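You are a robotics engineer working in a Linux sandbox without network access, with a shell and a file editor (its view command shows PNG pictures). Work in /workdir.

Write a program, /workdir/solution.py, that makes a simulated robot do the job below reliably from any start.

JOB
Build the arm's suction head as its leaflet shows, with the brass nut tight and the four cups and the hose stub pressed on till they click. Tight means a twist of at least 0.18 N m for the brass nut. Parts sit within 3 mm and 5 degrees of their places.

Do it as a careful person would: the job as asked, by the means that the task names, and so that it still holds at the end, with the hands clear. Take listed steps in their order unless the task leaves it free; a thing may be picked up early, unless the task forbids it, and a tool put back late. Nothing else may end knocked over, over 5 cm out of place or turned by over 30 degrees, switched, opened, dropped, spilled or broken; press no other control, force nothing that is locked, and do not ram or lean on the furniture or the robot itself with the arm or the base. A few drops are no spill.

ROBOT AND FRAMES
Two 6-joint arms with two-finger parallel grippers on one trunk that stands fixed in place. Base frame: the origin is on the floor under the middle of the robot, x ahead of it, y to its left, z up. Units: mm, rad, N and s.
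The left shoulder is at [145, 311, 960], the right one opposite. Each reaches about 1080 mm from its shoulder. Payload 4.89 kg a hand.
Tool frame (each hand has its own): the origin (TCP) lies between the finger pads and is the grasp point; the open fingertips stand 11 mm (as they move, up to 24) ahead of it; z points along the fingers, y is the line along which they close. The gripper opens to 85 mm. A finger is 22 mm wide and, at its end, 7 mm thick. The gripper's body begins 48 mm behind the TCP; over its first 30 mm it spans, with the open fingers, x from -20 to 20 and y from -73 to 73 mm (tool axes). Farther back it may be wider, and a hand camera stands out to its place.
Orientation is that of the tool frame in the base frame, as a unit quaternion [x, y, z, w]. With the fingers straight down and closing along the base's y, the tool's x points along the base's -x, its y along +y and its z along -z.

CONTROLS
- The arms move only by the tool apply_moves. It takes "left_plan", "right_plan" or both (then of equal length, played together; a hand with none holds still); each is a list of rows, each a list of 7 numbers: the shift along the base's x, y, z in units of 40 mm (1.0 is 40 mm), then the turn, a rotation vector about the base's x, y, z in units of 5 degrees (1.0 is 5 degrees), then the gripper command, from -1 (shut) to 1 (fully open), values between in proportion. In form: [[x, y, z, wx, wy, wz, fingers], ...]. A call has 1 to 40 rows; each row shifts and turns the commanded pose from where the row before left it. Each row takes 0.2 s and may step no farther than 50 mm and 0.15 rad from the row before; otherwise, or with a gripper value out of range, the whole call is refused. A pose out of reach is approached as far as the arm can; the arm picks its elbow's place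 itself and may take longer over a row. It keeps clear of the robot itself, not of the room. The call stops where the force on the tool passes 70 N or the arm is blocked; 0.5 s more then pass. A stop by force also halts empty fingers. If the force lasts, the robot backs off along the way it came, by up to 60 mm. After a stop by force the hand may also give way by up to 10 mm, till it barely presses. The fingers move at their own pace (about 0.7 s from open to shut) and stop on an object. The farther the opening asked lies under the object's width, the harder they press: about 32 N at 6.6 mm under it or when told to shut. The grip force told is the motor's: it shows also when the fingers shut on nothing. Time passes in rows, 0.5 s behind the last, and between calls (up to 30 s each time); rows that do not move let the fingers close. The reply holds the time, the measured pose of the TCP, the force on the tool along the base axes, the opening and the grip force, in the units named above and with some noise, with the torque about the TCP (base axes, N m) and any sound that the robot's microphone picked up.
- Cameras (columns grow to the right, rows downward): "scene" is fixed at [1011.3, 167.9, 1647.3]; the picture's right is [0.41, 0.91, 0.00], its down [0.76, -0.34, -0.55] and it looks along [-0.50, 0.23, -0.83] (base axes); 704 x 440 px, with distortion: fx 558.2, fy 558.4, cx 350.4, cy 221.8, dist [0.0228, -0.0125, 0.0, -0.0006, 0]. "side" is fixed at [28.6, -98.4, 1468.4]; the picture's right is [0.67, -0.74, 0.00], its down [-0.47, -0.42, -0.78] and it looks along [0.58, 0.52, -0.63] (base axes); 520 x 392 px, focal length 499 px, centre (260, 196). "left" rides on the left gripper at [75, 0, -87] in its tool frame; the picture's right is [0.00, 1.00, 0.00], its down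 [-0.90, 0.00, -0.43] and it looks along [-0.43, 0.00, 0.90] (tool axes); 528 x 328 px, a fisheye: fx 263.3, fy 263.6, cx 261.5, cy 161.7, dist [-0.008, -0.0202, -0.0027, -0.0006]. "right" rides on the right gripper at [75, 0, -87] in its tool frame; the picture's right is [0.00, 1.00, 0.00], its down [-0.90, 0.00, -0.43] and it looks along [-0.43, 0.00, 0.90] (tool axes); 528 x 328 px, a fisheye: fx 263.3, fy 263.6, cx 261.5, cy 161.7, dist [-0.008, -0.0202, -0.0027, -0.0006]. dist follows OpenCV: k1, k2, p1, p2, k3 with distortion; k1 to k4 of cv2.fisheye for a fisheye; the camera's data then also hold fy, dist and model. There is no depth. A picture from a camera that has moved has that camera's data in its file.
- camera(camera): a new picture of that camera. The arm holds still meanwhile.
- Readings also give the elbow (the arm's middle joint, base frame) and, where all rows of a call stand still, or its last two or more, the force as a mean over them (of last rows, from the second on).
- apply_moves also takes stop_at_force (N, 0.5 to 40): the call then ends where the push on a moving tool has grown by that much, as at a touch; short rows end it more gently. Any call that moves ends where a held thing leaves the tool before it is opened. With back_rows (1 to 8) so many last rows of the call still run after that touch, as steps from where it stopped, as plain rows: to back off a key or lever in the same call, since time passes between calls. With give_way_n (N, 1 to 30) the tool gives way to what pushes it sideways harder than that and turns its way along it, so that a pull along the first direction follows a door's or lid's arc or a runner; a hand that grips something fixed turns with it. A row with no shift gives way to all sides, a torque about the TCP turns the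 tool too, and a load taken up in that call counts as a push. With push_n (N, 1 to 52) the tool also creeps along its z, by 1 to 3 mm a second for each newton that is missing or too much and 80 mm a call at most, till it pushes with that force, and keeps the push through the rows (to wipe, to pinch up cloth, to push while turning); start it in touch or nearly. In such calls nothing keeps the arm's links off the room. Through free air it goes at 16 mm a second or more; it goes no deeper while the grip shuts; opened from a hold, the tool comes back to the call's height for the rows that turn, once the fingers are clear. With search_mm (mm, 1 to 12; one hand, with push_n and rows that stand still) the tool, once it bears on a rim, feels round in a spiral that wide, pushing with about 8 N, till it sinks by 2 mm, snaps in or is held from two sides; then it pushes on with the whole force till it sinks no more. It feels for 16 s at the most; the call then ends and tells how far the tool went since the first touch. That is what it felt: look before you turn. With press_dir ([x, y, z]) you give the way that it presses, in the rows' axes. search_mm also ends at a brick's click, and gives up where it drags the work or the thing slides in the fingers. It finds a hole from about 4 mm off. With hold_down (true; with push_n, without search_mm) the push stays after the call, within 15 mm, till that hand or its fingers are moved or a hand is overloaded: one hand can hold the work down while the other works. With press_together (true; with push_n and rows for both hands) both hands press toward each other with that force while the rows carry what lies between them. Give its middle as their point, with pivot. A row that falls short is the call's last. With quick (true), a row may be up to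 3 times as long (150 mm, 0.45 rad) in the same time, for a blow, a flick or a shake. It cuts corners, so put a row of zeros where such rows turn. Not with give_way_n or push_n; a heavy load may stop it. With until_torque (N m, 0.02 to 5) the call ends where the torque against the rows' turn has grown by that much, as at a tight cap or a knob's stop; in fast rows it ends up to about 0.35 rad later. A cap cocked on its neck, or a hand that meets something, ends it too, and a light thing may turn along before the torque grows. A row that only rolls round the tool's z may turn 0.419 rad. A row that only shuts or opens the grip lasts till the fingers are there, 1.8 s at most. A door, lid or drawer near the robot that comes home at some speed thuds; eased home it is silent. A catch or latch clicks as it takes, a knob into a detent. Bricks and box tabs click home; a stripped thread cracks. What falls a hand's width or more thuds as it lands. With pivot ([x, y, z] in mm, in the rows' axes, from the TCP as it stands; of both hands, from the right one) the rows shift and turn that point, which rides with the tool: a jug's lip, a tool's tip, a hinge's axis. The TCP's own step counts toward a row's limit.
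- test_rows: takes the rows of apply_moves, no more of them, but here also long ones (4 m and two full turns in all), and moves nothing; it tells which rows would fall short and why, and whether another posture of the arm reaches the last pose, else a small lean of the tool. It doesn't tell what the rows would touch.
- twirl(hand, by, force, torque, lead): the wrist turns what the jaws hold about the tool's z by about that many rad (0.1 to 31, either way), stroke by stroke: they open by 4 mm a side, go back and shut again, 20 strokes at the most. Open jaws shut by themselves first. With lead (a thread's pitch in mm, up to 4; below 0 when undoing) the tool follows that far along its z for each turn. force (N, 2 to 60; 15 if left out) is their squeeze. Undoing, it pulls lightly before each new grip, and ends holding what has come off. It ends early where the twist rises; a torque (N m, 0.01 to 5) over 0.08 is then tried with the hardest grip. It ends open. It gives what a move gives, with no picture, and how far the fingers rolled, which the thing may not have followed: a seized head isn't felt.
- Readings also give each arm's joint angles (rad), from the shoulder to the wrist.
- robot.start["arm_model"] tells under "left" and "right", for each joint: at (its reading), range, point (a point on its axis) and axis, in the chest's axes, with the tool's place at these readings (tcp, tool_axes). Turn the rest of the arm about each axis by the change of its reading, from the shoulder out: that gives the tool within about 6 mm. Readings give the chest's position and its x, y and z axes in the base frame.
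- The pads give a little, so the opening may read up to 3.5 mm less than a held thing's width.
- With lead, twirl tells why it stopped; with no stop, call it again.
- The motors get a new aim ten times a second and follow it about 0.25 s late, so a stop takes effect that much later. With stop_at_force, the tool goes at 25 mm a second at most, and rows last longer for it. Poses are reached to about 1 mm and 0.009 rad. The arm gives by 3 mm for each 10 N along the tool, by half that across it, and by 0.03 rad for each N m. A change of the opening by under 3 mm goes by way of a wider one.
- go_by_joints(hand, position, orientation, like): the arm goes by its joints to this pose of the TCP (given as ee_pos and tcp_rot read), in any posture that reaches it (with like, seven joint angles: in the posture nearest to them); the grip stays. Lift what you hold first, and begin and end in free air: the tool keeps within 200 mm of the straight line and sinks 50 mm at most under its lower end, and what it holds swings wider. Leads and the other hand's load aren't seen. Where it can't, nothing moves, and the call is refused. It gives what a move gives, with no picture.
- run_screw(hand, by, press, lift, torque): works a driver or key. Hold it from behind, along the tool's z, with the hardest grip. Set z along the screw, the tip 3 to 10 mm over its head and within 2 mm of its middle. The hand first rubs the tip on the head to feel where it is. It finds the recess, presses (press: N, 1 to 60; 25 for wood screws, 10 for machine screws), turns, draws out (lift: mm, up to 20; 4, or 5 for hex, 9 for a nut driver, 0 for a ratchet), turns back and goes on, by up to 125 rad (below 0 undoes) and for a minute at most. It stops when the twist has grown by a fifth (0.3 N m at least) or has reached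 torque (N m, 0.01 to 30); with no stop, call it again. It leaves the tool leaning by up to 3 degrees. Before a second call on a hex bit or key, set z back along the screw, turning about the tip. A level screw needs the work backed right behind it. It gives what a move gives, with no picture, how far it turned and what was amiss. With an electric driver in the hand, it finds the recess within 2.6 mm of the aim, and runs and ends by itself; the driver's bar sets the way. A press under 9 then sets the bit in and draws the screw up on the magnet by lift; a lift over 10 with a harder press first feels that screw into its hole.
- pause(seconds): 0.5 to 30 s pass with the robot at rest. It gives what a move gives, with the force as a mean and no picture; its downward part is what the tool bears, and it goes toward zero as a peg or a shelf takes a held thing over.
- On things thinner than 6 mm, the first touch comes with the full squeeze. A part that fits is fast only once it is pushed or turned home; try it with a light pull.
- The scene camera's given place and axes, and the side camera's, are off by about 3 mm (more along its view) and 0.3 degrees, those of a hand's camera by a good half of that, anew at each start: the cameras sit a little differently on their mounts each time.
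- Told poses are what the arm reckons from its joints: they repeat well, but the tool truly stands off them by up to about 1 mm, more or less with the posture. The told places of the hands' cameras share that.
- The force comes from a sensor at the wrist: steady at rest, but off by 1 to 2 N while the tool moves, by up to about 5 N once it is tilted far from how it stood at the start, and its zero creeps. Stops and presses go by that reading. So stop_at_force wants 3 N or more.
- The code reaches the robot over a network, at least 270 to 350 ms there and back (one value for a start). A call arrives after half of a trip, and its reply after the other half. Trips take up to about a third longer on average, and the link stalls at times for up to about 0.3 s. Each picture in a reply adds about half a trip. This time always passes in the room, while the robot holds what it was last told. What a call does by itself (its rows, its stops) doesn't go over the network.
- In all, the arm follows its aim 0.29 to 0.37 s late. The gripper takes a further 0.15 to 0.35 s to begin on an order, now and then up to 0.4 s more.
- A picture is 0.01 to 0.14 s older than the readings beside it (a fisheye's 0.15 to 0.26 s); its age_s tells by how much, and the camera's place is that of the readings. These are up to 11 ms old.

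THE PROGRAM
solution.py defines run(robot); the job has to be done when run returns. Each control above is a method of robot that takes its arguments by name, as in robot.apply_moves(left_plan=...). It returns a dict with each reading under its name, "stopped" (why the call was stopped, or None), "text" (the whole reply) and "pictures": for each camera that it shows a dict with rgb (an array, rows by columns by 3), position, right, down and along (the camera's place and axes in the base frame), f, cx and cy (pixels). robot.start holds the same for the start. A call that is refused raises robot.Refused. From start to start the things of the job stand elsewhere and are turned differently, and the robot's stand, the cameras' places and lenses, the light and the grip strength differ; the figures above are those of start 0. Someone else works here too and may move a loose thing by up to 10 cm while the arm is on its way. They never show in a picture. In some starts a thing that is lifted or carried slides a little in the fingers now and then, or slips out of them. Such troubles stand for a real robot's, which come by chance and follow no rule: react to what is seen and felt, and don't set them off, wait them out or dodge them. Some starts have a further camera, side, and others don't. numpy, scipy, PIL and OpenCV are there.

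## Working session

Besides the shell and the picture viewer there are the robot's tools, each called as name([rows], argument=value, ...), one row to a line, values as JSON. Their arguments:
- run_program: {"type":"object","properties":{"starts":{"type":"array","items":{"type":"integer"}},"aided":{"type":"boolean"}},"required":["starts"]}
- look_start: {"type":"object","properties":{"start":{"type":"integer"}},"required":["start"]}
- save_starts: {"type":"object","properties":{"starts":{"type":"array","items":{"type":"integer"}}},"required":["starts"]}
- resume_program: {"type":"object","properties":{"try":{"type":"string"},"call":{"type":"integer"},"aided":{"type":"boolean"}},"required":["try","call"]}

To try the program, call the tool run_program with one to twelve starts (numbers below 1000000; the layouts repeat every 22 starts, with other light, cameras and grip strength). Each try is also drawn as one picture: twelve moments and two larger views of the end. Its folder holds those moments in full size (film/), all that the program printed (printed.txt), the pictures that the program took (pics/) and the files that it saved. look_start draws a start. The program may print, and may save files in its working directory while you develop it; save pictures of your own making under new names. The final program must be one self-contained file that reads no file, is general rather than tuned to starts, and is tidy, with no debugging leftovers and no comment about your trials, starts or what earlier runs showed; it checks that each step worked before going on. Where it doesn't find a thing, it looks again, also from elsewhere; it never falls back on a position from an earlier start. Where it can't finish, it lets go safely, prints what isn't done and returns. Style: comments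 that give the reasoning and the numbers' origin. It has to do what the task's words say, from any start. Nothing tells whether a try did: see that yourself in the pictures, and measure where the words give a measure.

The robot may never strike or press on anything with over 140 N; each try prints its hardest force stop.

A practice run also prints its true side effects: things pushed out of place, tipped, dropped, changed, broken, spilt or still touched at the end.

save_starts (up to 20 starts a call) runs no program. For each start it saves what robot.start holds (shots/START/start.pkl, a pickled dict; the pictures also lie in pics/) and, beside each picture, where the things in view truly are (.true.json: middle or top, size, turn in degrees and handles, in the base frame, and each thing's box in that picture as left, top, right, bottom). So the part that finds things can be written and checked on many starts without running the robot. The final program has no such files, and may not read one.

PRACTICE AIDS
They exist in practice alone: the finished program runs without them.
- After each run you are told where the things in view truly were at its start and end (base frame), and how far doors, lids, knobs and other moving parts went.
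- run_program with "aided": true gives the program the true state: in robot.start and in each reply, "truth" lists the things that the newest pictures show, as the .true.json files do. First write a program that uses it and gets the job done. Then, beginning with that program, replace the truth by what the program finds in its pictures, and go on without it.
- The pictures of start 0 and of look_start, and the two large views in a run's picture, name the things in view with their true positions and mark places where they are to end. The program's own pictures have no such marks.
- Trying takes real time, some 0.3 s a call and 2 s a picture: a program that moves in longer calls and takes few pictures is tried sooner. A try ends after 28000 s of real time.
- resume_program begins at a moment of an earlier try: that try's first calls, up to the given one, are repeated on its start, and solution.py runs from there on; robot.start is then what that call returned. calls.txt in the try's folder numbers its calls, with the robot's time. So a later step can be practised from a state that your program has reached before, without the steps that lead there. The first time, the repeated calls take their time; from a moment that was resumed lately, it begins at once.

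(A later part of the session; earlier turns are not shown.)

```bash
cd /workdir; ls; ls runs; wc -l src/* dev/*; cat src/1_shapes.py
```

```text
dev
pics
runs
shots
solution.py
src
start0
002_start1
004_start0
005_start0
006_start0
007_start0
008_start0
009_start0
010_start0
011_start0
012_start0
013_start0
014_start0
015_start0
016_start0
017_start0
018_start0
019_start0
020_start22
021_start22
021_start7
     180 src/1_shapes.py
     171 src/2_fit.py
      83 src/4_arm.py
     177 src/5_job.py
    9368 dev/a.png
      14 dev/aided.py
   10528 dev/b.png
       3 dev/build.py
   10683 dev/c.png
      17 dev/dbg.py
      24 dev/debug.py
      39 dev/explib.py
       2 dev/fix0.npy
       2 dev/fix1.npy
      30 dev/geo.py
      72 dev/meas.py
      18 dev/ov.py
    9163 dev/ov0.png
    9214 dev/ov12.png
    9931 dev/ov18.png
   10029 dev/ov6.png
      18 dev/reach.py
      11 dev/sheet.py
      10 dev/show.py
      16 dev/t1.py
      27 dev/t2.py
      51 dev/test1.py
      22 dev/test2.py
      20 dev/test3.py
      21 dev/test4.py
      29 dev/tlib.py
      19 dev/tlib2.py
      15 dev/truth.py
   70007 total
import cv2
import numpy as np
from scipy.spatial.transform import Rotation

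UP = np.array([0.0, 0.0, 1.0])
BENCH = 740.0


def spin(vector):
    return Rotation.from_rotvec(vector).as_matrix()


def wrap(angle, period=2 * np.pi):
    return (angle + period / 2) % period - period / 2


def flat(angle):
    return np.array([np.cos(angle), np.sin(angle), 0.0])


class Pose:
    """A rigid placement: origin p and axes R (as columns)."""

    def __init__(self, p=(0, 0, 0), R=np.eye(3)):
        self.p, self.R = np.array(p, float), np.array(R, float)

    @staticmethod
    def upright(x, y, z=BENCH, yaw=0.0):
        return Pose((x, y, z), spin(yaw * UP))

    def __matmul__(self, other):
        return Pose(self.out(other.p), self.R @ other.R)

    def inverse(self):
        return Pose(-self.p @ self.R, self.R.T)

    def out(self, points):
        return np.asarray(points) @ self.R.T + self.p

    def into(self, points):
        return (np.asarray(points) - self.p) @ self.R

    def shifted(self, shift):
        return Pose(self.p + shift, self.R)

    def nudged(self, step):
        """Shifted by step[:3] and turned about its own origin by step[3:], both in the outer axes."""
        return Pose(self.p + step[:3], spin(step[3:]) @ self.R)

    @property
    def yaw(self):
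        return np.arctan2(self.R[1, 0], self.R[0, 0])

    @property
    def tilt(self):
        return np.arccos(np.clip(self.R[2, 2], -1, 1))


def tube(radius, z0, z1, bore=0.0, at=(0, 0)):
    return np.array([*at, (z0 + z1) / 2]), np.array([radius, radius, (z1 - z0) / 2]), bore


def box(x0, x1, y0, y1, z0, z1):
    lo, hi = np.array([x0, y0, z0], float), np.array([x1, y1, z1], float)
    return (lo + hi) / 2, abs(hi - lo) / 2, None


def edge(points, sides, face, crease, tone):
    """Rows of: point, normal of the wall, face (+1 top, -1 bottom), crease, tone."""
    return np.column_stack([points, sides, np.tile([face, crease, tone], (len(points), 1))])


def rim(radius, z, face=1, crease=True, tone=0, at=(0, 0)):
    """A circular edge; a negative radius makes it the mouth of a bore."""
    count = int(np.clip(4 * abs(radius), 14, 72))
    ring = np.array([flat(a) for a in np.linspace(0, 2 * np.pi, count, endpoint=False)])
    return edge(np.array([*at, z]) + abs(radius) * ring, np.sign(radius) * ring, face, crease, tone)


def outline(x0, x1, y0, y1, z, face=1, crease=True, tone=0):
    """The four edges of a level rectangle."""
    corners = np.array([[x0, y0, z], [x1, y0, z], [x1, y1, z], [x0, y1, z]], float)
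    rows = []
    for a, b in zip(corners, np.roll(corners, -1, axis=0)):
        length = np.linalg.norm(b - a)
        points = a + np.outer(np.arange(2, length - 1, 2.5), (b - a) / length)
        rows.append(edge(points, np.tile(np.cross(b - a, UP) / length, (len(points), 1)), face, crease, tone))
    return np.vstack(rows)


class Shape:
    """Solids, which tell what hides or touches what, and the edges that show in a picture."""

    def __init__(self, solids, edges=()):
        self.solids = solids
        self.edges = np.vstack([np.zeros((0, 9)), *edges])
        beside = self.edges[:, :3] + 0.5 * self.edges[:, 3:6] - 0.5 * np.outer(self.edges[:, 6], UP)
        self.edges = self.edges[self.distance(beside) > 0]
        self.height = max(middle[2] + half[2] for middle, half, _ in solids)

    def distance(self, points):
        """About how far points (own frame) lie outside the shape; below zero inside."""
        nearest = np.full(points.shape[:-1], np.inf)
        for middle, half, bore in self.solids:
            d = abs(points - middle)
            if bore is None:
                across = np.maximum(d[..., 0] - half[0], d[..., 1] - half[1])
            else:
                radius = np.hypot(d[..., 0], d[..., 1])
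                across = np.maximum(radius - half[0], bore - radius) if bore else radius - half[0]
            nearest = np.minimum(nearest, np.maximum(across, d[..., 2] - half[2]))
        return nearest


class Part(Shape):
    def __init__(self, name, solids, edges, width, tips, aside=0.0, mouth=94.0, seat=0.0, fold=0):
        super().__init__(solids, edges)
        self.name, self.width, self.tips, self.aside = name, width, tips, aside
        self.mouth, self.seat, self.fold = mouth, seat, fold
        grid = np.mgrid[-75:76:3, -75:76:3, self.height:0:-4].reshape(3, -1).T
        self.skin = grid[abs(self.distance(grid) + 1) <= 2]


SPIGOT = (58.0, 0.0)
PINS = [43.0 * flat(k * np.pi / 2)[:2] for k in range(4)]
BOLTS = [37.0 * flat((k + 0.5) * np.pi / 2)[:2] for k in range(4)]

BODY = Part('head body',
            [tube(45, 0, 9.5), box(40, 72, -14, 14, 0, 9.5), tube(28, 0, 30, 22), tube(24.5, 0, 37, 22),
             tube(3.9, 0, 94), tube(6, 0, 20, at=SPIGOT)],
            [rim(44.9, 9.1, crease=False, tone=-1), rim(44.8, 0.8, -1, False, -1),
             outline(40, 72, -14, 14, 9.1, 1, False, -1),
             rim(6, 19.6, tone=1, at=SPIGOT), *[rim(3.25, 11.7, tone=1, at=bolt) for bolt in BOLTS]],
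            width=8, tips=45, fold=1)
STUB = Part('hose stub', [tube(13, 0, 14, 6.2), tube(10, 0, 49, 7)],
            [rim(10.05, 49.2), rim(-7.05, 49.2, tone=1), rim(12.8, 0, -1, False, -1)],
            width=20, tips=27, mouth=20, seat=10)
IMPELLER = Part('impeller', [tube(20, 0, 14, 4.2), tube(8, 0, 28, 4.2)],
                [rim(7.95, 28), rim(-4.1, 28.2, tone=1)],
                width=16, tips=17, seat=10, fold=8)
SEAL = Part('seal ring', [tube(29.2, 0, 8, 25)],
            [rim(29.15, 7.7), rim(-25, 7.2), rim(29.2, 0, -1, False)],
            width=4.2, tips=2.5, aside=26.9, mouth=37, seat=30)
FILTER = Part('pleated filter', [tube(20, 0, 24, 4.2)],
              [rim(19.85, 24.1), rim(-4.2, 23.6, tone=1), rim(19.8, 0.3, -1, False, -1)],
              width=40, tips=8, seat=38)
COVER = Part('filter cover', [tube(28, 0, 28, 4.2)],
             [rim(27.9, 27.9), rim(-4.1, 28, tone=1), rim(27.85, 0, -1, False)],
             width=56, tips=8, seat=38)
CROSS = Part('nozzle cross',
             [box(-53, 53, -9, 9, 0, 8), box(-9, 9, -53, 53, 0, 8), tube(17, 0, 8, 4.2), tube(12, 0, 19.6, 4.2),
              *[tube(3, 0, 17, at=pin) for pin in PINS]],
             [rim(11.9, 19.6), rim(-4.1, 19.6, tone=1), rim(17, 8),
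              outline(-53, 53, -9, 9, 8), outline(-9, 9, -53, 53, 8)],
             width=24, tips=10, seat=66, fold=4)
LIGHT = Part('light ring', [tube(25, 0, 10.6, 12.3)],
             [rim(24.85, 10.6), rim(-12.3, 10.6), rim(24.9, 0.3, -1, False)],
             width=50, tips=2, mouth=86, seat=74, fold=12)
NUT = Part('brass nut', [tube(14, 0, 14, 4.2)],
           [rim(14.05, 14.1), rim(-4.2, 14.1, tone=1), rim(13.85, 0, -1, False)],
           width=28, tips=3, seat=86)
CUP = Part('suction cup', [tube(9.4, 0, 26, 2.8), tube(11, 26, 29, 9)],
           [rim(11, 28.9), rim(-2.8, 25, tone=1), rim(9.35, 0, -1, False, -1)],
           width=19, tips=9, mouth=83, seat=74)


def tip_reach(opening):
    """How far the fingertips stand ahead of the TCP: felt on the bench at these openings."""
    return np.interp(opening, [0, 20, 28, 40, 50, 59, 70, 85], [24.2, 24.3, 23.9, 22.8, 21.1, 19.3, 16.6, 11])


def hand_shape(opening, *more):
    """The gripper in the tool frame, with more solids if given."""
    y, tip = opening / 2, tip_reach(opening)
    solids = [box(-20, 20, -73, 73, -78, -48), tube(42, -240, -78), *more]
    for side in (-1, 1):
        solids += [box(-11, 11, side * y, side * (y + 7.5), tip - 22, tip),
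                   box(-14, 14, side * y, side * (y + 16), tip - 40, tip - 22),
                   box(-20, 20, side * y, side * min(y + 42, 73), -48, tip - 40)]
    return Shape(solids)
```

```bash
cd /workdir; cat src/2_fit.py src/4_arm.py
```

```text
# ---------------------------------------------------------------- seeing

class View:
    """A picture and the camera that took it. mount is the error of the camera's told pose."""

    def __init__(self, picture, mount=np.zeros(6)):
        self.lens = picture
        self.rgb = picture['rgb'].astype(np.float32)
        u, _, vt = np.linalg.svd(np.column_stack([picture[k] for k in ('right', 'down', 'along')]))
        self.told = Pose(picture['position'], u @ vt)
        self.mount = mount
        self.hidden_by = []

    def camera(self, mount=None):
        return self.told @ Pose().nudged(self.mount if mount is None else mount)

    def project(self, points, mount=None):
        lens = self.lens
        x, y, z = np.moveaxis(self.camera(mount).into(points), -1, 0)
        k = np.append(lens.get('dist', []), np.zeros(5))
        if lens.get('model') == 'fisheye':
            r = np.hypot(x, y) + 1e-9
            t = np.minimum(np.arctan2(r, z), 1.4)
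            scale = t * np.polyval([k[3], k[2], k[1], k[0], 1], t * t) / r
            x, y = x * scale, y * scale
        else:
            x, y = x / np.maximum(z, 1), y / np.maximum(z, 1)
            r2 = np.minimum(x * x + y * y, 1.5)
            scale = np.polyval([k[4], k[1], k[0], 1], r2)
            x, y = (x * scale + 2 * k[2] * x * y + k[3] * (r2 + 2 * x * x),
                    y * scale + 2 * k[3] * x * y + k[2] * (r2 + 2 * y * y))
        return np.stack([lens['f'] * x + lens['cx'], lens.get('fy', lens['f']) * y + lens['cy']], -1)

    def in_frame(self, pixels, margin=3):
        size = np.array(self.rgb.shape[1::-1])
        return np.all((pixels > margin) & (pixels < size - 1 - margin), axis=-1)

    def sees(self, points, shapes, margin):
        """Which points have a free line of sight past shapes, a list of (shape, pose)."""
        sight = self.camera().p - points
        sight /= np.linalg.norm(sight, axis=1, keepdims=True)
        steps = np.r_[1:20:1.5, 20:110:3]
        marched = points[:, None] + steps[None, :, None] * sight[:, None]
        free = np.ones(len(points), bool)
        for shape, pose in shapes:
            free &= np.all(shape.distance(pose.into(marched)) > np.minimum(margin, 0.1 * steps - 0.3), axis=1)
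        return free


def visible_edges(view, shape, pose, others):
    """The rows of shape.edges that should show as an edge in this view."""
    rows = shape.edges
    points = pose.out(rows[:, :3])
    sight = pose.into(view.camera().p) - rows[:, :3]
    sight /= np.linalg.norm(sight, axis=1, keepdims=True)
    wall, face = np.sum(sight * rows[:, 3:6], axis=1), sight[:, 2] * rows[:, 6]
    shows = np.where(face > 0, (rows[:, 7] > 0) | (wall < 0), wall > 0.15) & view.in_frame(view.project(points))
    rows, points = rows[shows], points[shows]
    return rows[view.sees(points, [(shape, pose)], 0.3) & view.sees(points, others + view.hidden_by, 1.2)]


class Trace:
    """How strong an edge the picture has at each offset across each expected edge point."""
    STEP = 0.25

    def __init__(self, view, rows, pose, reach):
        self.view, self.points = view, rows[:, :3]
        self.pixels = view.project(pose.out(self.points))
        along = view.project(pose.out(self.points + 0.1 * np.cross(UP, rows[:, 3:6]))) - self.pixels
        along /= np.linalg.norm(along, axis=1, keepdims=True)
        self.normals = along[:, ::-1] * [1, -1]
        outward = view.project(pose.out(self.points + 0.1 * rows[:, 3:6])) - self.pixels
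        self.normals *= np.sign(np.sum(outward * self.normals, axis=1))[:, None]
        offsets = np.arange(-reach - 3, reach + 3.01, self.STEP)
        line = self.pixels[:, None] + offsets[None, :, None] * self.normals[:, None]
        profile = 0
        for aside in (-1, 0, 1):
            at = (line + aside * along[:, None]).astype(np.float32)
            profile = profile + cv2.remap(view.rgb, at[..., 0], at[..., 1], cv2.INTER_CUBIC,
                                          borderMode=cv2.BORDER_REPLICATE) / 3
        drop = profile[:, :-8] - profile[:, 8:]
        self.offsets = offsets[4:-4]
        self.strength = np.linalg.norm(drop, axis=2) * (drop.sum(axis=2) * rows[:, 8:9] >= 0)

    def support(self, shifts):
        """Summed edge evidence if the whole outline lay shifted by so many pixels."""
        index = np.rint((self.normals @ shifts.T - self.offsets[0]) / self.STEP).astype(int)
        found = np.take_along_axis(self.strength, np.clip(index, 0, len(self.offsets) - 1), axis=1)
        return np.sum(found / (found + 25), axis=0)

    def peaks(self, reach):
        """Sub-pixel place of the strongest edge near each point, and whether there is one."""
        s = self.strength
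        crest = (s >= np.roll(s, 1, axis=1)) & (s >= np.roll(s, -1, axis=1)) & (abs(self.offsets) <= reach)
        weighted = np.sqrt(s) * crest * np.exp(-0.5 * (self.offsets / reach) ** 2)
        best = np.argmax(weighted, axis=1)
        top = s[np.arange(len(s)), best] * (weighted.max(axis=1) > 0)
        near = abs(self.offsets - self.offsets[best][:, None]) <= 1.5
        weights = np.clip(s - 0.65 * top[:, None], 0, None) * near + 1e-9 * near
        offsets = weights @ self.offsets / weights.sum(axis=1)
        return self.pixels + offsets[:, None] * self.normals, top > 9


STANDING = np.array([30, 30, 1e-3, 1e-6, 1e-6, 0.3])
MOUNT_SPREAD = np.array([1.5, 1.5, 2.5, 0.003, 0.003, 0.003])


class Fit:
    """Fits a shape's edges to pictures. spread tells how far the guess may be off (x, y, z, turns)."""

    def __init__(self, views, shape, guess, spread=STANDING, others=(), reach=4.0, calibrate=False):
        others, mount = list(others), views[0].mount
        origin = np.append(np.zeros(6), mount if calibrate else [])
        spread = np.append(spread, MOUNT_SPREAD if calibrate else [])
        state = origin.copy()
        self.pose, self.mount, self.share, self.count, self.error = guess, mount, 0.0, 0, np.full(6, np.inf)
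        edges = [(view, visible_edges(view, shape, guess, others)) for view in views]
        edges = [(view, rows) for view, rows in edges if len(rows)]
        if sum(len(rows) for _, rows in edges) < 12:
            return
        state[:2] = self.slide(*edges[0], guess, reach) * (spread[:2] > 0.1)
        for band in (3.0, 2.0, 1.5, 1.2):
            if band == 2.0:
                edges = [(view, visible_edges(view, shape, self.pose, others)) for view, _ in edges]
                edges = [(view, rows) for view, rows in edges if len(rows)]
                if not edges:
                    return
            traces = [Trace(view, rows, guess.nudged(state[:6]), band) for view, rows in edges]
            peaks = [trace.peaks(band) for trace in traces]
            found = np.concatenate([ok for _, ok in peaks])

            def misses(s):
                pose, m = guess.nudged(s[:6]), s[6:] if calibrate else None
                return np.concatenate([np.sum((t.view.project(pose.out(t.points), m) - at) * t.normals, axis=1)
                                       for t, (at, _) in zip(traces, peaks)])

            small = np.tile([1e-3] * 3 + [1e-5] * 3, 2)
            miss = misses(state)
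            slope = np.column_stack([(misses(state + h * e) - miss) / h for h, e in zip(small, np.eye(len(state)))])
            step = np.zeros(len(state))
            for _ in range(5):
                # Neighbouring edge points err alike, so each counts as good to about 1 px only.
                weights = found / (1 + ((miss + slope @ step) / (0.3 * band)) ** 2)
                normal = (slope.T * weights) @ slope + np.diag(spread ** -2.0)
                step = -np.linalg.solve(normal, slope.T @ (weights * miss) + state / spread ** 2)
            state += step
            self.pose = guess.nudged(state[:6])
            if calibrate:
                self.mount = state[6:].copy()
                for view in views:
                    view.mount = self.mount
        self.count = len(found)
        self.share = np.mean(found & (abs(miss + slope @ step) < 0.7))
        self.error = np.sqrt(np.diag(np.linalg.inv(normal)))[:6]

    @staticmethod
    def slide(view, rows, guess, reach):
        """The level shift, up to reach mm, at which the outline finds the most edge."""
        middle = guess.out(rows[:, :3].mean(axis=0))
        per_mm = view.project(middle + np.eye(3)[:2]) - view.project(middle)
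        scale = np.linalg.norm(per_mm, axis=1).max()
        ticks = np.linspace(-reach, reach, 2 * int(reach * scale / 0.7) + 1)
        shifts = np.stack(np.meshgrid(ticks, ticks), -1).reshape(-1, 2)
        support = Trace(view, rows, guess, np.ceil(1.42 * reach * scale)).support(shifts @ per_mm)
        return shifts[np.argmax(support * (1 - 0.05 * np.sum(shifts ** 2, axis=1) / reach ** 2))]

    def __repr__(self):
        return (f'{self.pose.p.round(2)} yaw {np.degrees(self.pose.yaw):.1f} tilt {np.degrees(self.pose.tilt):.1f} '
                f'share {self.share:.2f}/{self.count} err {self.error[:3].round(2)}')


# ---------------------------------------------------------------- moving

DOWN = np.diag([1.0, -1.0, -1.0])
CAMERA = Pose((75, 0, -87.8), spin([0, -0.4456, 0]) @ spin([0, 0, np.pi / 2]))
TRAVEL = BENCH + 180


def tool(p, yaw, lean=0.0):
    """Fingers down with the camera on the side of yaw, then leant so that the camera comes on top."""
    return Pose(p, spin(yaw * UP) @ spin([0, -lean, 0]) @ DOWN)


class Arm:
    UPPER_AND_FORE, ASIDE, AHEAD, HAND = 817.0, 134.0, 100.0, 242.0

    def __init__(self, robot, name):
        self.robot, self.name = robot, name
        self.side = 1 if name == 'left' else -1
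        self.shoulder = np.add(robot.start['chest position'], robot.start['arm_model'][name]['point'][0])
        self.offset, self.mount, self.asked = np.zeros(3), np.zeros(6), 85.0
        self.read(robot.start)

    def read(self, reply):
        self.reply = reply
        self.told = Pose(reply[f'{self.name}_ee_pos'], Rotation.from_quat(reply[f'{self.name}_tcp_rot']).as_matrix())
        self.opening = reply[f'{self.name}_width']
        self.force = np.array(reply[f'{self.name}_contact_force'])
        return reply

    @property
    def pose(self):
        return self.told.shifted(self.offset)

    def distance(self, p):
        return np.hypot(*(p - self.shoulder)[:2])

    def posture(self, pose):
        """For a tool pose: the bearing of the arm's plane, the last joint's angle and the length to spare."""
        wrist = pose.out([0, 0, -self.HAND]) - self.shoulder
        heading = np.arctan2(wrist[1], wrist[0]) + self.side * np.arcsin(min(self.ASIDE / np.hypot(*wrist[:2]), 1))
        ahead = np.cross(pose.R[:, 2], flat(heading + np.pi / 2))
        ahead /= np.linalg.norm(ahead)
        forearm_end = wrist - self.AHEAD * ahead
        return (heading, np.arctan2(-ahead @ pose.R[:, 1], -ahead @ pose.R[:, 0]),
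                self.UPPER_AND_FORE - np.hypot(forearm_end @ flat(heading), forearm_end[2]))

    def rows(self, start, goal, step):
        """A straight way, turning in the sense that keeps the last joint off its stops."""
        turn = sum(self.posture(goal)[:2]) - sum(self.posture(start)[:2])
        turn += wrap(goal.yaw - start.yaw - turn)
        tip = Rotation.from_matrix(start.R.T @ spin(-turn * UP) @ goal.R).as_rotvec()
        count = int(np.ceil(max(np.linalg.norm(goal.p - start.p) / step,
                                np.hypot(turn, np.linalg.norm(tip)) / 0.14, 1)))
        axes = [spin(t * turn * UP) @ start.R @ spin(t * tip) for t in np.linspace(0, 1, count + 1)]
        return [[*(goal.p - start.p) / count / 40, *Rotation.from_matrix(b @ a.T).as_rotvec(degrees=True) / 5]
                for a, b in zip(axes, axes[1:])]

    def play(self, rows, **options):
        plan = [[*map(float, row), self.asked / 42.5 - 1] for row in rows]
        for first in range(0, len(plan), 40):
            self.read(self.robot.apply_moves(**{f'{self.name}_plan': plan[first:first + 40]}, **options))
            if self.reply['stopped']:
                break
        return self.reply

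    def go(self, *goals, step=45.0, settle=0, **options):
        poses = [self.pose, *goals]
        rows = [row for a, b in zip(poses, poses[1:]) for row in self.rows(a, b, step)]
        return self.play(rows + [np.zeros(6)] * settle, **options)

    def grip(self, opening):
        self.asked = float(np.clip(opening, 0, 85))
        self.play([np.zeros(6)] * 2)
        return self.opening

    def look(self):
        view = View(self.robot.camera(camera=self.name)['pictures'][self.name], self.mount)
        self.offset = (view.told @ CAMERA.inverse()).p - self.told.p
        view.tool = view.told @ CAMERA.inverse()
        view.hidden_by = [(hand_shape(self.opening), view.tool)]
        return view
```

```bash
cd /workdir; cat src/5_job.py dev/debug.py dev/aided.py dev/build.py dev/truth.py
```

```text
# ---------------------------------------------------------------- the job

CAMERA_CASE = box(40, 100, -26, 26, -130, -70)
ALL_ROUND = np.radians(np.arange(0, 360, 7.5))
CLEAR = BENCH + 112


class Trouble(Exception):
    pass


class Thing:
    def __init__(self, part, pose):
        self.part, self.pose = part, pose


def grasp(part, p, yaw, lean):
    pose = tool((0, 0, 0), yaw, lean)
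    pinch = p + part.tips * UP - part.aside * flat(yaw + np.pi / 2) - 3 * bool(lean) * flat(yaw)
    return pose.shifted(pinch - pose.out([-11 * bool(lean), 0, tip_reach(part.width)]))


class Job:
    def __init__(self, robot):
        self.robot = robot
        self.loose, self.fitted, self.body = [], [], None
        self.clutter = np.zeros((0, 3))

    def assembly(self):
        return [(BODY, self.body.pose)] + [(part, self.body.pose @ pose) for part, pose in self.fitted]

    def standing(self, but=None):
        return [(thing.part, thing.pose) for thing in self.loose if thing is not but] + self.assembly() * (but is not self.body)

    def best_pose(self, arm, poses, opening, but=None):
        points = np.vstack([self.clutter, *[pose.out(part.skin) for part, pose in self.standing(but)]])
        points = points[np.linalg.norm(points - poses[0].p, axis=1) < 260]
        hand, now, rated = hand_shape(opening, CAMERA_CASE), sum(arm.posture(arm.pose)[:2]), []
        for pose in poses:
            heading, roll, slack = arm.posture(pose)
            if abs(roll) < 2.95 and min(slack, arm.posture(pose.shifted(115 * UP))[2]) > 12:
                room = hand.distance(pose.into(points)).min(initial=12)
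                rated.append((room - 0.8 * abs(heading + roll - now) - 0.3 * roll ** 2, room, pose))
        if not rated:
            return None
        _, room, pose = max(rated, key=lambda r: r[0])
        note('pose', np.degrees(pose.yaw).round(), 'room', room)
        return pose

    def travel(self, arm, goal, below=25.0, **options):
        height = max(CLEAR + below, goal.p[2])
        start = arm.pose
        way = [start.shifted((height - start.p[2]) * UP)] if start.p[2] < height - 3 else []
        way.append(goal.shifted((height - goal.p[2]) * UP))
        arm.go(*way, settle=2, **options)

    def calibrate(self, arm):
        views, p = [], self.body.pose.p
        natural = arm.posture(tool(p, 0))[0] + np.pi
        for roll, height, back in ((0, 200, 0), (2.0, 140, 0), (2.0, 140, 55), (-2.0, 140, 55), (-2.0, 200, -20), (0, 140, 0)):
            arm.go(tool(p + height * UP - back * flat(natural + roll), natural + roll), settle=2)
            views.append(arm.look())
        fit = Fit(views, BODY, Fit(views[:1], BODY, self.body.pose, reach=8).pose, calibrate=True)
        arm.mount, self.body.pose = fit.mount, fit.pose
        note('calibrated', fit, fit.mount.round(4))

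    def pick(self, arm, thing):
        part = thing.part
        lean = np.radians(30) if part is SEAL else 0.0
        opening = min(part.width + 16, 85)
        pose = self.best_pose(arm, [grasp(part, thing.pose.p, yaw, lean) for yaw in ALL_ROUND], opening, thing)
        arm.asked = opening
        self.travel(arm, pose)
        fit = Fit([arm.look()], part, thing.pose, others=self.standing(thing), reach=8)
        note(part.name, fit)
        thing.pose = fit.pose
        pose = grasp(part, thing.pose.p, pose.yaw, lean)
        arm.go(pose.shifted((part.height - part.tips + 10) * UP))
        arm.go(pose, step=10, stop_at_force=5)
        arm.grip(0)
        view = arm.look()
        fit = Fit([view], part, thing.pose, others=self.standing(thing), reach=3)
        note('gripped', fit, Fit([view], part, fit.pose, np.array([3, 3, 3, .1, .1, .1]), reach=2))
        self.loose.remove(thing)
        return view.tool.inverse() @ fit.pose

    def seat_of(self, part, at):
        frame = self.body.pose
        if part is CUP:
            frame = frame @ dict(self.fitted)[CROSS]
        return Pose.upright(*frame.out([*at, 0])[:2], BENCH + part.seat, frame.yaw)

    def see_assembly(self, view, held=()):
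        fit = Fit([view], BODY, self.body.pose, others=[*self.assembly()[1:], *held], reach=3)
        note('body', fit)
        self.body.pose = fit.pose
        for k, (part, pose) in enumerate(self.fitted):
            if part is CROSS:
                others = [o for o in self.assembly() if o[0] is not CROSS]
                fit = Fit([view], CROSS, self.body.pose @ pose, np.array([1, 1, .5, 1e-3, 1e-3, .2]), others=[*others, *held], reach=2)
                note('cross', fit)
                self.fitted[k] = CROSS, self.body.pose.inverse() @ fit.pose

    def bring(self, arm, part, held, at):
        seat = self.seat_of(part, at)
        turns = np.arange(part.fold) * 2 * np.pi / part.fold if part is CROSS else ALL_ROUND
        pose = self.best_pose(arm, [seat @ Pose.upright(0, 0, 0, turn) @ held.inverse() for turn in turns], part.width + 8)
        below = -(pose.R @ held.p)[2]
        self.travel(arm, pose, below)
        if part.mouth < 94:
            self.see_assembly(arm.look(), [(part, arm.pose @ held)])
        pose = pose.shifted(self.seat_of(part, at).p - seat.p + (part.mouth + 7 - part.seat) * UP)
        arm.go(pose, settle=2)
        view = arm.look()
        fit = Fit([view], part, view.tool @ held, np.array([3, 3, 3, .1, .1, .1]), self.assembly(), reach=3)
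        still = Fit([view], part, view.tool @ held, np.array([3, 3, .01, .001, .001, .1]), self.assembly(), reach=3)
        note('held', (view.tool @ held).p.round(2), fit, '|', still)
        held = view.tool.inverse() @ (fit if fit.share > still.share + 0.1 else still).pose
        self.see_assembly(view, [(part, view.tool @ held)])
        shift = self.seat_of(part, at).p - (arm.pose @ held).p
        shift[2] = -4
        note('shift', shift.round(2))
        arm.go(arm.pose.shifted(shift))
        return held

    def lower(self, arm, part, held):
        def gap():
            return (arm.pose @ held).p[2] - BENCH - part.seat
        for attempt in range(3):
            arm.go(arm.pose.shifted(-(gap() + 4) * UP), step=8, stop_at_force=6)
            note('gap', gap())
            if gap() < (6 if part is SEAL else 3.5) or part is NUT or part is CUP:
                return
        arm.play([np.zeros(6)] * 3, push_n=10, search_mm=3)
        arm.go(arm.pose.shifted(-(gap() + 4) * UP), step=8, stop_at_force=6)
        note('gap', gap())

    def let_go(self, arm, part, held, at):
        pose = arm.pose @ held
        arm.grip(part.width + (4 if part is IMPELLER else 8))
        self.fitted.append((part, self.body.pose.inverse() @ Pose.upright(*self.seat_of(part, at).p, pose.yaw)))
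        self.travel(arm, arm.pose)
        view = arm.look()
        self.see_assembly(view)
        shapes = self.assembly()
        note('placed', Fit([view], *shapes[-1], np.array([2, 2, 3, .05, .05, .1]), shapes[:-1], reach=2), shapes[-1][1].p.round(2))

    def press(self, arm, part, held):
        for force in (12, 20, 26):
            if 'snap' in arm.reply['text']:
                break
            arm.play([np.zeros(6)] * 3, push_n=force)
            note('gap', (arm.pose @ held).p[2] - BENCH - part.seat)

    def screw(self, arm, held):
        for i in range(4):
            arm.read(self.robot.twirl(hand=arm.name, by=12.6, force=15, torque=0.06, lead=1.25))
            note('gap', (arm.pose @ held).p[2] - BENCH - NUT.seat)
            if 'twist' in str(arm.reply['stopped']) + arm.reply['text']:
                break

    def build(self, arm):
        self.calibrate(arm)
        for part, at in [(STUB, SPIGOT), *[(p, (0, 0)) for p in (IMPELLER, SEAL, FILTER, COVER, CROSS, LIGHT, NUT)],
                         *[(CUP, pin) for pin in PINS[:1]]]:
            thing = next(t for t in self.loose if t.part is part)
            note('=====', part.name)
            held = self.pick(arm, thing)
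            held = self.bring(arm, part, held, at)
            self.lower(arm, part, held)
            if part in (STUB, CUP):
                self.press(arm, part, held)
            if part is NUT:
                self.screw(arm, held)
            self.let_go(arm, part, held, at)


import pickle
SHOTS = []
CALLS = [0]
def note(*a):
    print('   ', *[round(float(x), 2) if isinstance(x, (float, np.floating)) else x for x in a])
_read, _look = Arm.read, Arm.look
def read(self, r):
    _read(self, r)
    n = self.name
    if r.get('t', 0) > 0:
        CALLS[0] += 1
        extra = ' '.join(l.split('; the commanded')[0][:200] for l in r['text'].split('\n') if not l.startswith(('left', 'right', 'chest', 't:')))
        print(f"#{CALLS[0]} t={r['t']:.0f} {n[0]} p={self.pose.p.round(1)} y={np.degrees(self.pose.yaw):.0f} F={self.force} T={r[n+'_ft_torque'][2]} w={self.opening} ff={r[n+'_finger_force']}", extra)
    return r
def look(self):
    v = _look(self)
    CALLS[0] += 1
    SHOTS.append(dict(v.lens, tag=f'#{CALLS[0]}', width=self.opening, mount=self.mount))
    pickle.dump(SHOTS, open('shots.pkl', 'wb'))
    print(f'#{CALLS[0]} shot {len(SHOTS)-1}')
    return v
Arm.read, Arm.look = read, look


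def run(robot):
    job = Job(robot)
    names = {p.name: p for p in (BODY, STUB, IMPELLER, SEAL, FILTER, COVER, CROSS, LIGHT, NUT, CUP)}
    T = robot.start['truth']
    for o in T['things'] if isinstance(T, dict) else T:
        if o['name'] in names:
            part, a = names[o['name']], np.radians(o['yaw'])
            thing = Thing(part, Pose.upright(*(np.array(o['centre']) - 13.5 * flat(a) * (part is BODY))[:2], yaw=a))
            if part is BODY: job.body = thing
            elif all(np.linalg.norm(t.pose.p - thing.pose.p) > 5 for t in job.loose): job.loose.append(thing)
    arm = min([Arm(robot, n) for n in ('left', 'right')], key=lambda a: a.distance(job.body.pose.p))
    job.build(arm)
import sys,glob
files=sys.argv[1:]
open('/workdir/solution.py','w').write(''.join(open('/workdir/'+f).read() for f in files))
import json,numpy as np
NAMES={'head body':'body','impeller':'imp','pleated filter':'fil','seal ring':'seal','filter cover':'cover','nozzle cross':'cross','light ring':'light','brass nut':'nut','suction cup':'cup','hose stub':'stub','suction head leaflet':'leaf'}
def truth(s):
    T={}
    for ss in (s,s%22,s%22+22):
      for c in ['scene','left','right','side']:
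        try: t=json.load(open(f'/workdir/shots/{ss}/pics/000_{c}.true.json'))
        except Exception: continue
        for o in t['things']:
            if o['name'] in NAMES:
                p=np.array(o['centre'][:2]); n=NAMES[o['name']]
                if n=='body':
                    a=np.radians(o['yaw']); p=p-13.5*np.array([np.cos(a),np.sin(a)])
                T[(n,tuple(o['centre']))]=(n,p,o['yaw'])
    return list(T.values())
```

```bash
cd /workdir; ls runs/021_start22; tail -32 runs/021_start22/calls.txt | cut -c1-220; grep -n "" runs/021_start22/printed.txt | tail -60 | cut -c1-330
```

```text
calls.txt
film
film.png
pics
printed.txt
shots.pkl
solution.py
121 200.5 s apply_moves
122 200.8 s camera
123 204.5 s apply_moves
124 206.2 s apply_moves
125 206.5 s camera
126 207.9 s apply_moves
127 209.4 s apply_moves
128 265.7 s twirl
129 320.7 s twirl
130 378.2 s twirl
131 393.2 s twirl
132 394.8 s apply_moves
133 396.7 s apply_moves
134 397.0 s camera
135 399.3 s apply_moves
136 399.6 s camera
137 401.2 s apply_moves
138 403.4 s apply_moves
139 405.4 s apply_moves
140 405.8 s camera
141 409.0 s apply_moves
142 409.3 s camera
143 411.2 s apply_moves
144 411.6 s camera
145 413.0 s apply_moves
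146 414.9 s apply_moves
147 416.4 s apply_moves
148 418.1 s apply_moves
149 419.6 s apply_moves
150 422.3 s apply_moves
151 424.1 s apply_moves
152 424.4 s camera
216:#123 t=204 l p=[518.8 447.3 879.3] y=-153 F=[ 0.1 -0.2 -0.9] T=0.0 w=28.1 ff=30.7 
217:#124 t=206 l p=[520.1 446.6 868.8] y=-153 F=[-0.6  0.1 -0.2] T=0.0 w=28.1 ff=30.8 
218:#125 shot 39
219:    held [520.1  446.77 841.35] [519.52 446.46 842.2 ] yaw 69.2 tilt 0.1 share 0.88/91 err [0.5  0.36 0.63] | [520.04 446.74 841.35] yaw 69.2 tilt 0.1 share 0.81/91 err [0.11 0.11 0.01]
220:    body [520.13 447.47 740.  ] yaw 92.0 tilt 0.0 share 0.83/29 err [0.43 0.25 0.  ]
221:    cross [520.56 447.14 806.52] yaw -88.2 tilt 0.0 share 0.74/92 err [0.22 0.15 0.41]
222:    shift [ 0.06  0.72 -4.  ]
223:#126 t=208 l p=[519.6 448.7 864.4] y=-153 F=[-0.1 -0.5 -0.7] T=0.0 w=28.1 ff=30.4 
224:#127 t=209 l p=[519.7 448.2 859.9] y=-153 F=[-0.3  0.2  0.6] T=0.0 w=28.1 ff=31.0 stopped in row 2 (left hand): the force on the tool changed by as much as was asked
225:    gap 6.45
226:#128 t=266 l p=[518.9 448.2 858.2] y=-155 F=[-0.2 -0.2 -0.2] T=0.0 w=42.3 ff=0.2 fingers rolled: 12.601 strokes: 6
227:    gap 4.75
228:#129 t=321 l p=[518.8 448.7 856.4] y=-157 F=[-0.2 -0.1 -0.3] T=0.01 w=42.3 ff=0.1 fingers rolled: 12.601 strokes: 6
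229:    gap 2.96
230:#130 t=378 l p=[518.1 447.9 853.8] y=-159 F=[ 0.5  0.4 -0.6] T=-0.01 w=42.3 ff=0.0 fingers rolled: 12.601 strokes: 6
231:    gap 0.36
232:#131 t=393 l p=[518.4 447.8 853.8] y=-127 F=[ 0.2 -0.4  0.2] T=0.0 w=42.3 ff=0.0 fingers rolled: 0.454 strokes: 2 stopped: the twist at the wrist rose to the torque asked for
233:    gap 0.35
234:#132 t=395 l p=[518.4 447.8 853.8] y=-127 F=[ 0.4 -0.3  0.4] T=-0.02 w=36.4 ff=0.0 
235:#133 t=397 l p=[518.5 447.7 877.2] y=-127 F=[-0.2 -0.4 -0.6] T=-0.01 w=36.4 ff=0.0 
236:#134 shot 40
237:    body [515.93 445.7  740.  ] yaw 92.0 tilt 0.0 share 0.14/22 err [0.89 0.92 0.  ]
238:    cross [515.69 446.79 806.6 ] yaw -88.2 tilt 0.0 share 0.24/68 err [0.48 0.33 0.47]
239:    placed [518.74 446.82 827.73] yaw 95.6 tilt 0.6 share 0.80/90 err [0.47 0.47 0.9 ] [515.93 445.7  826.  ]
240:    ===== suction cup
241:    pose -128.0 room 12.0
242:#135 t=399 l p=[494.7 350.9 877.1] y=-128 F=[0.3 0.6 0.6] T=0.0 w=35.2 ff=0.1 
243:#136 shot 41
244:    suction cup [494.2  353.42 740.  ] yaw 9.0 tilt 0.0 share 0.78/69 err [0.19 0.21 0.  ]
245:#137 t=401 l p=[494.2 353.5 803.5] y=-128 F=[0.2 0.3 0.1] T=0.01 w=35.2 ff=0.1 
246:#138 t=403 l p=[494.3 353.7 772.8] y=-128 F=[-0.1  0.4  0.6] T=0.0 w=35.2 ff=0.1 
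247:#139 t=405 l p=[494.3 353.7 772.7] y=-128 F=[-0.1  0.9  0.4] T=0.01 w=19.6 ff=30.5 
248:#140 shot 42
249:    gripped [494.88 354.01 740.  ] yaw 9.0 tilt 0.0 share 0.83/52 err [0.15 0.16 0.  ] [495.   353.63 740.18] yaw 9.0 tilt 1.1 share 0.85/52 err [0.41 0.43 0.74]
250:    pose -90.0 room 7.89
251:#141 t=409 l p=[517.1 402.6 884.1] y=-90 F=[-0.4 -0.2  0.2] T=0.0 w=19.6 ff=31.0 
252:#142 shot 43
253:    body [519.13 447.56 740.  ] yaw 97.2 tilt 0.0 share 0.50/68 err [0.31 0.26 0.  ]
254:    cross [518.72 448.67 806.6 ] yaw -82.6 tilt 0.0 share 0.19/47 err [0.34 0.98 0.47]
255:#143 t=411 l p=[523.6 405.2 862.8] y=-90 F=[ 0.   0.2 -0.1] T=0.0 w=19.6 ff=31.2 
256:#144 shot 44
257:    held [524.08 406.11 830.44] [524.5  405.66 830.99] yaw 46.7 tilt 1.3 share 0.81/52 err [0.38 0.55 0.79] | [524.   406.35 830.44] yaw 46.7 tilt 0.1 share 0.75/52 err [0.17 0.15 0.01]
258:    body [519.3  447.53 740.  ] yaw 96.0 tilt 0.0 share 0.43/70 err [0.29 0.25 0.  ]
259:    cross [518.52 449.32 806.7 ] yaw -84.5 tilt 0.0 share 0.45/22 err [0.38 0.42 0.49]
260:    shift [-1.36  0.16 -4.  ]
261:#145 t=413 l p=[523.4 405.5 859.3] y=-90 F=[-0.1 -0.2  0.5] T=0.0 w=19.6 ff=31.1 
262:#146 t=415 l p=[523.  404.7 845.2] y=-90 F=[ 0.   0.4 -0.1] T=0.0 w=19.6 ff=30.8 stopped in row 3 (left hand): the force on the tool changed by as much as was asked
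263:    gap -1.46
264:#147 t=416 l p=[522.8 404.7 841.2] y=-90 F=[-5.9 -2.9 16.7] T=0.04 w=19.6 ff=31.3 
265:    gap -5.46
266:#148 t=418 l p=[523.  404.5 841.1] y=-90 F=[-6.  -1.1 20.6] T=0.05 w=19.6 ff=30.9 
267:    gap -5.55
268:#149 t=420 l p=[522.9 404.6 840.9] y=-90 F=[-5.1 -2.1 25.1] T=0.02 w=19.6 ff=31.0 
269:    gap -5.75
270:#150 t=422 l p=[522.8 404.8 841.2] y=-90 F=[-0.2  0.1  0.4] T=-0.01 w=27.2 ff=0.0 
271:#151 t=424 l p=[522.8 404.9 867.2] y=-90 F=[ 0.6  0.4 -0.3] T=-0.02 w=27.2 ff=0.0 
272:#152 shot 45
273:    body [522.43 445.48 740.  ] yaw 96.0 tilt 0.0 share 0.35/71 err [0.34 0.25 0.  ]
274:    cross [521.72 448.14 806.81] yaw -83.4 tilt 0.0 share 0.22/27 err [0.94 0.46 0.49]
275:    placed [526.1  403.23 813.99] yaw 46.9 tilt 0.6 share 0.26/65 err [0.91 0.89 1.56] [525.78 404.48 814.  ]
```

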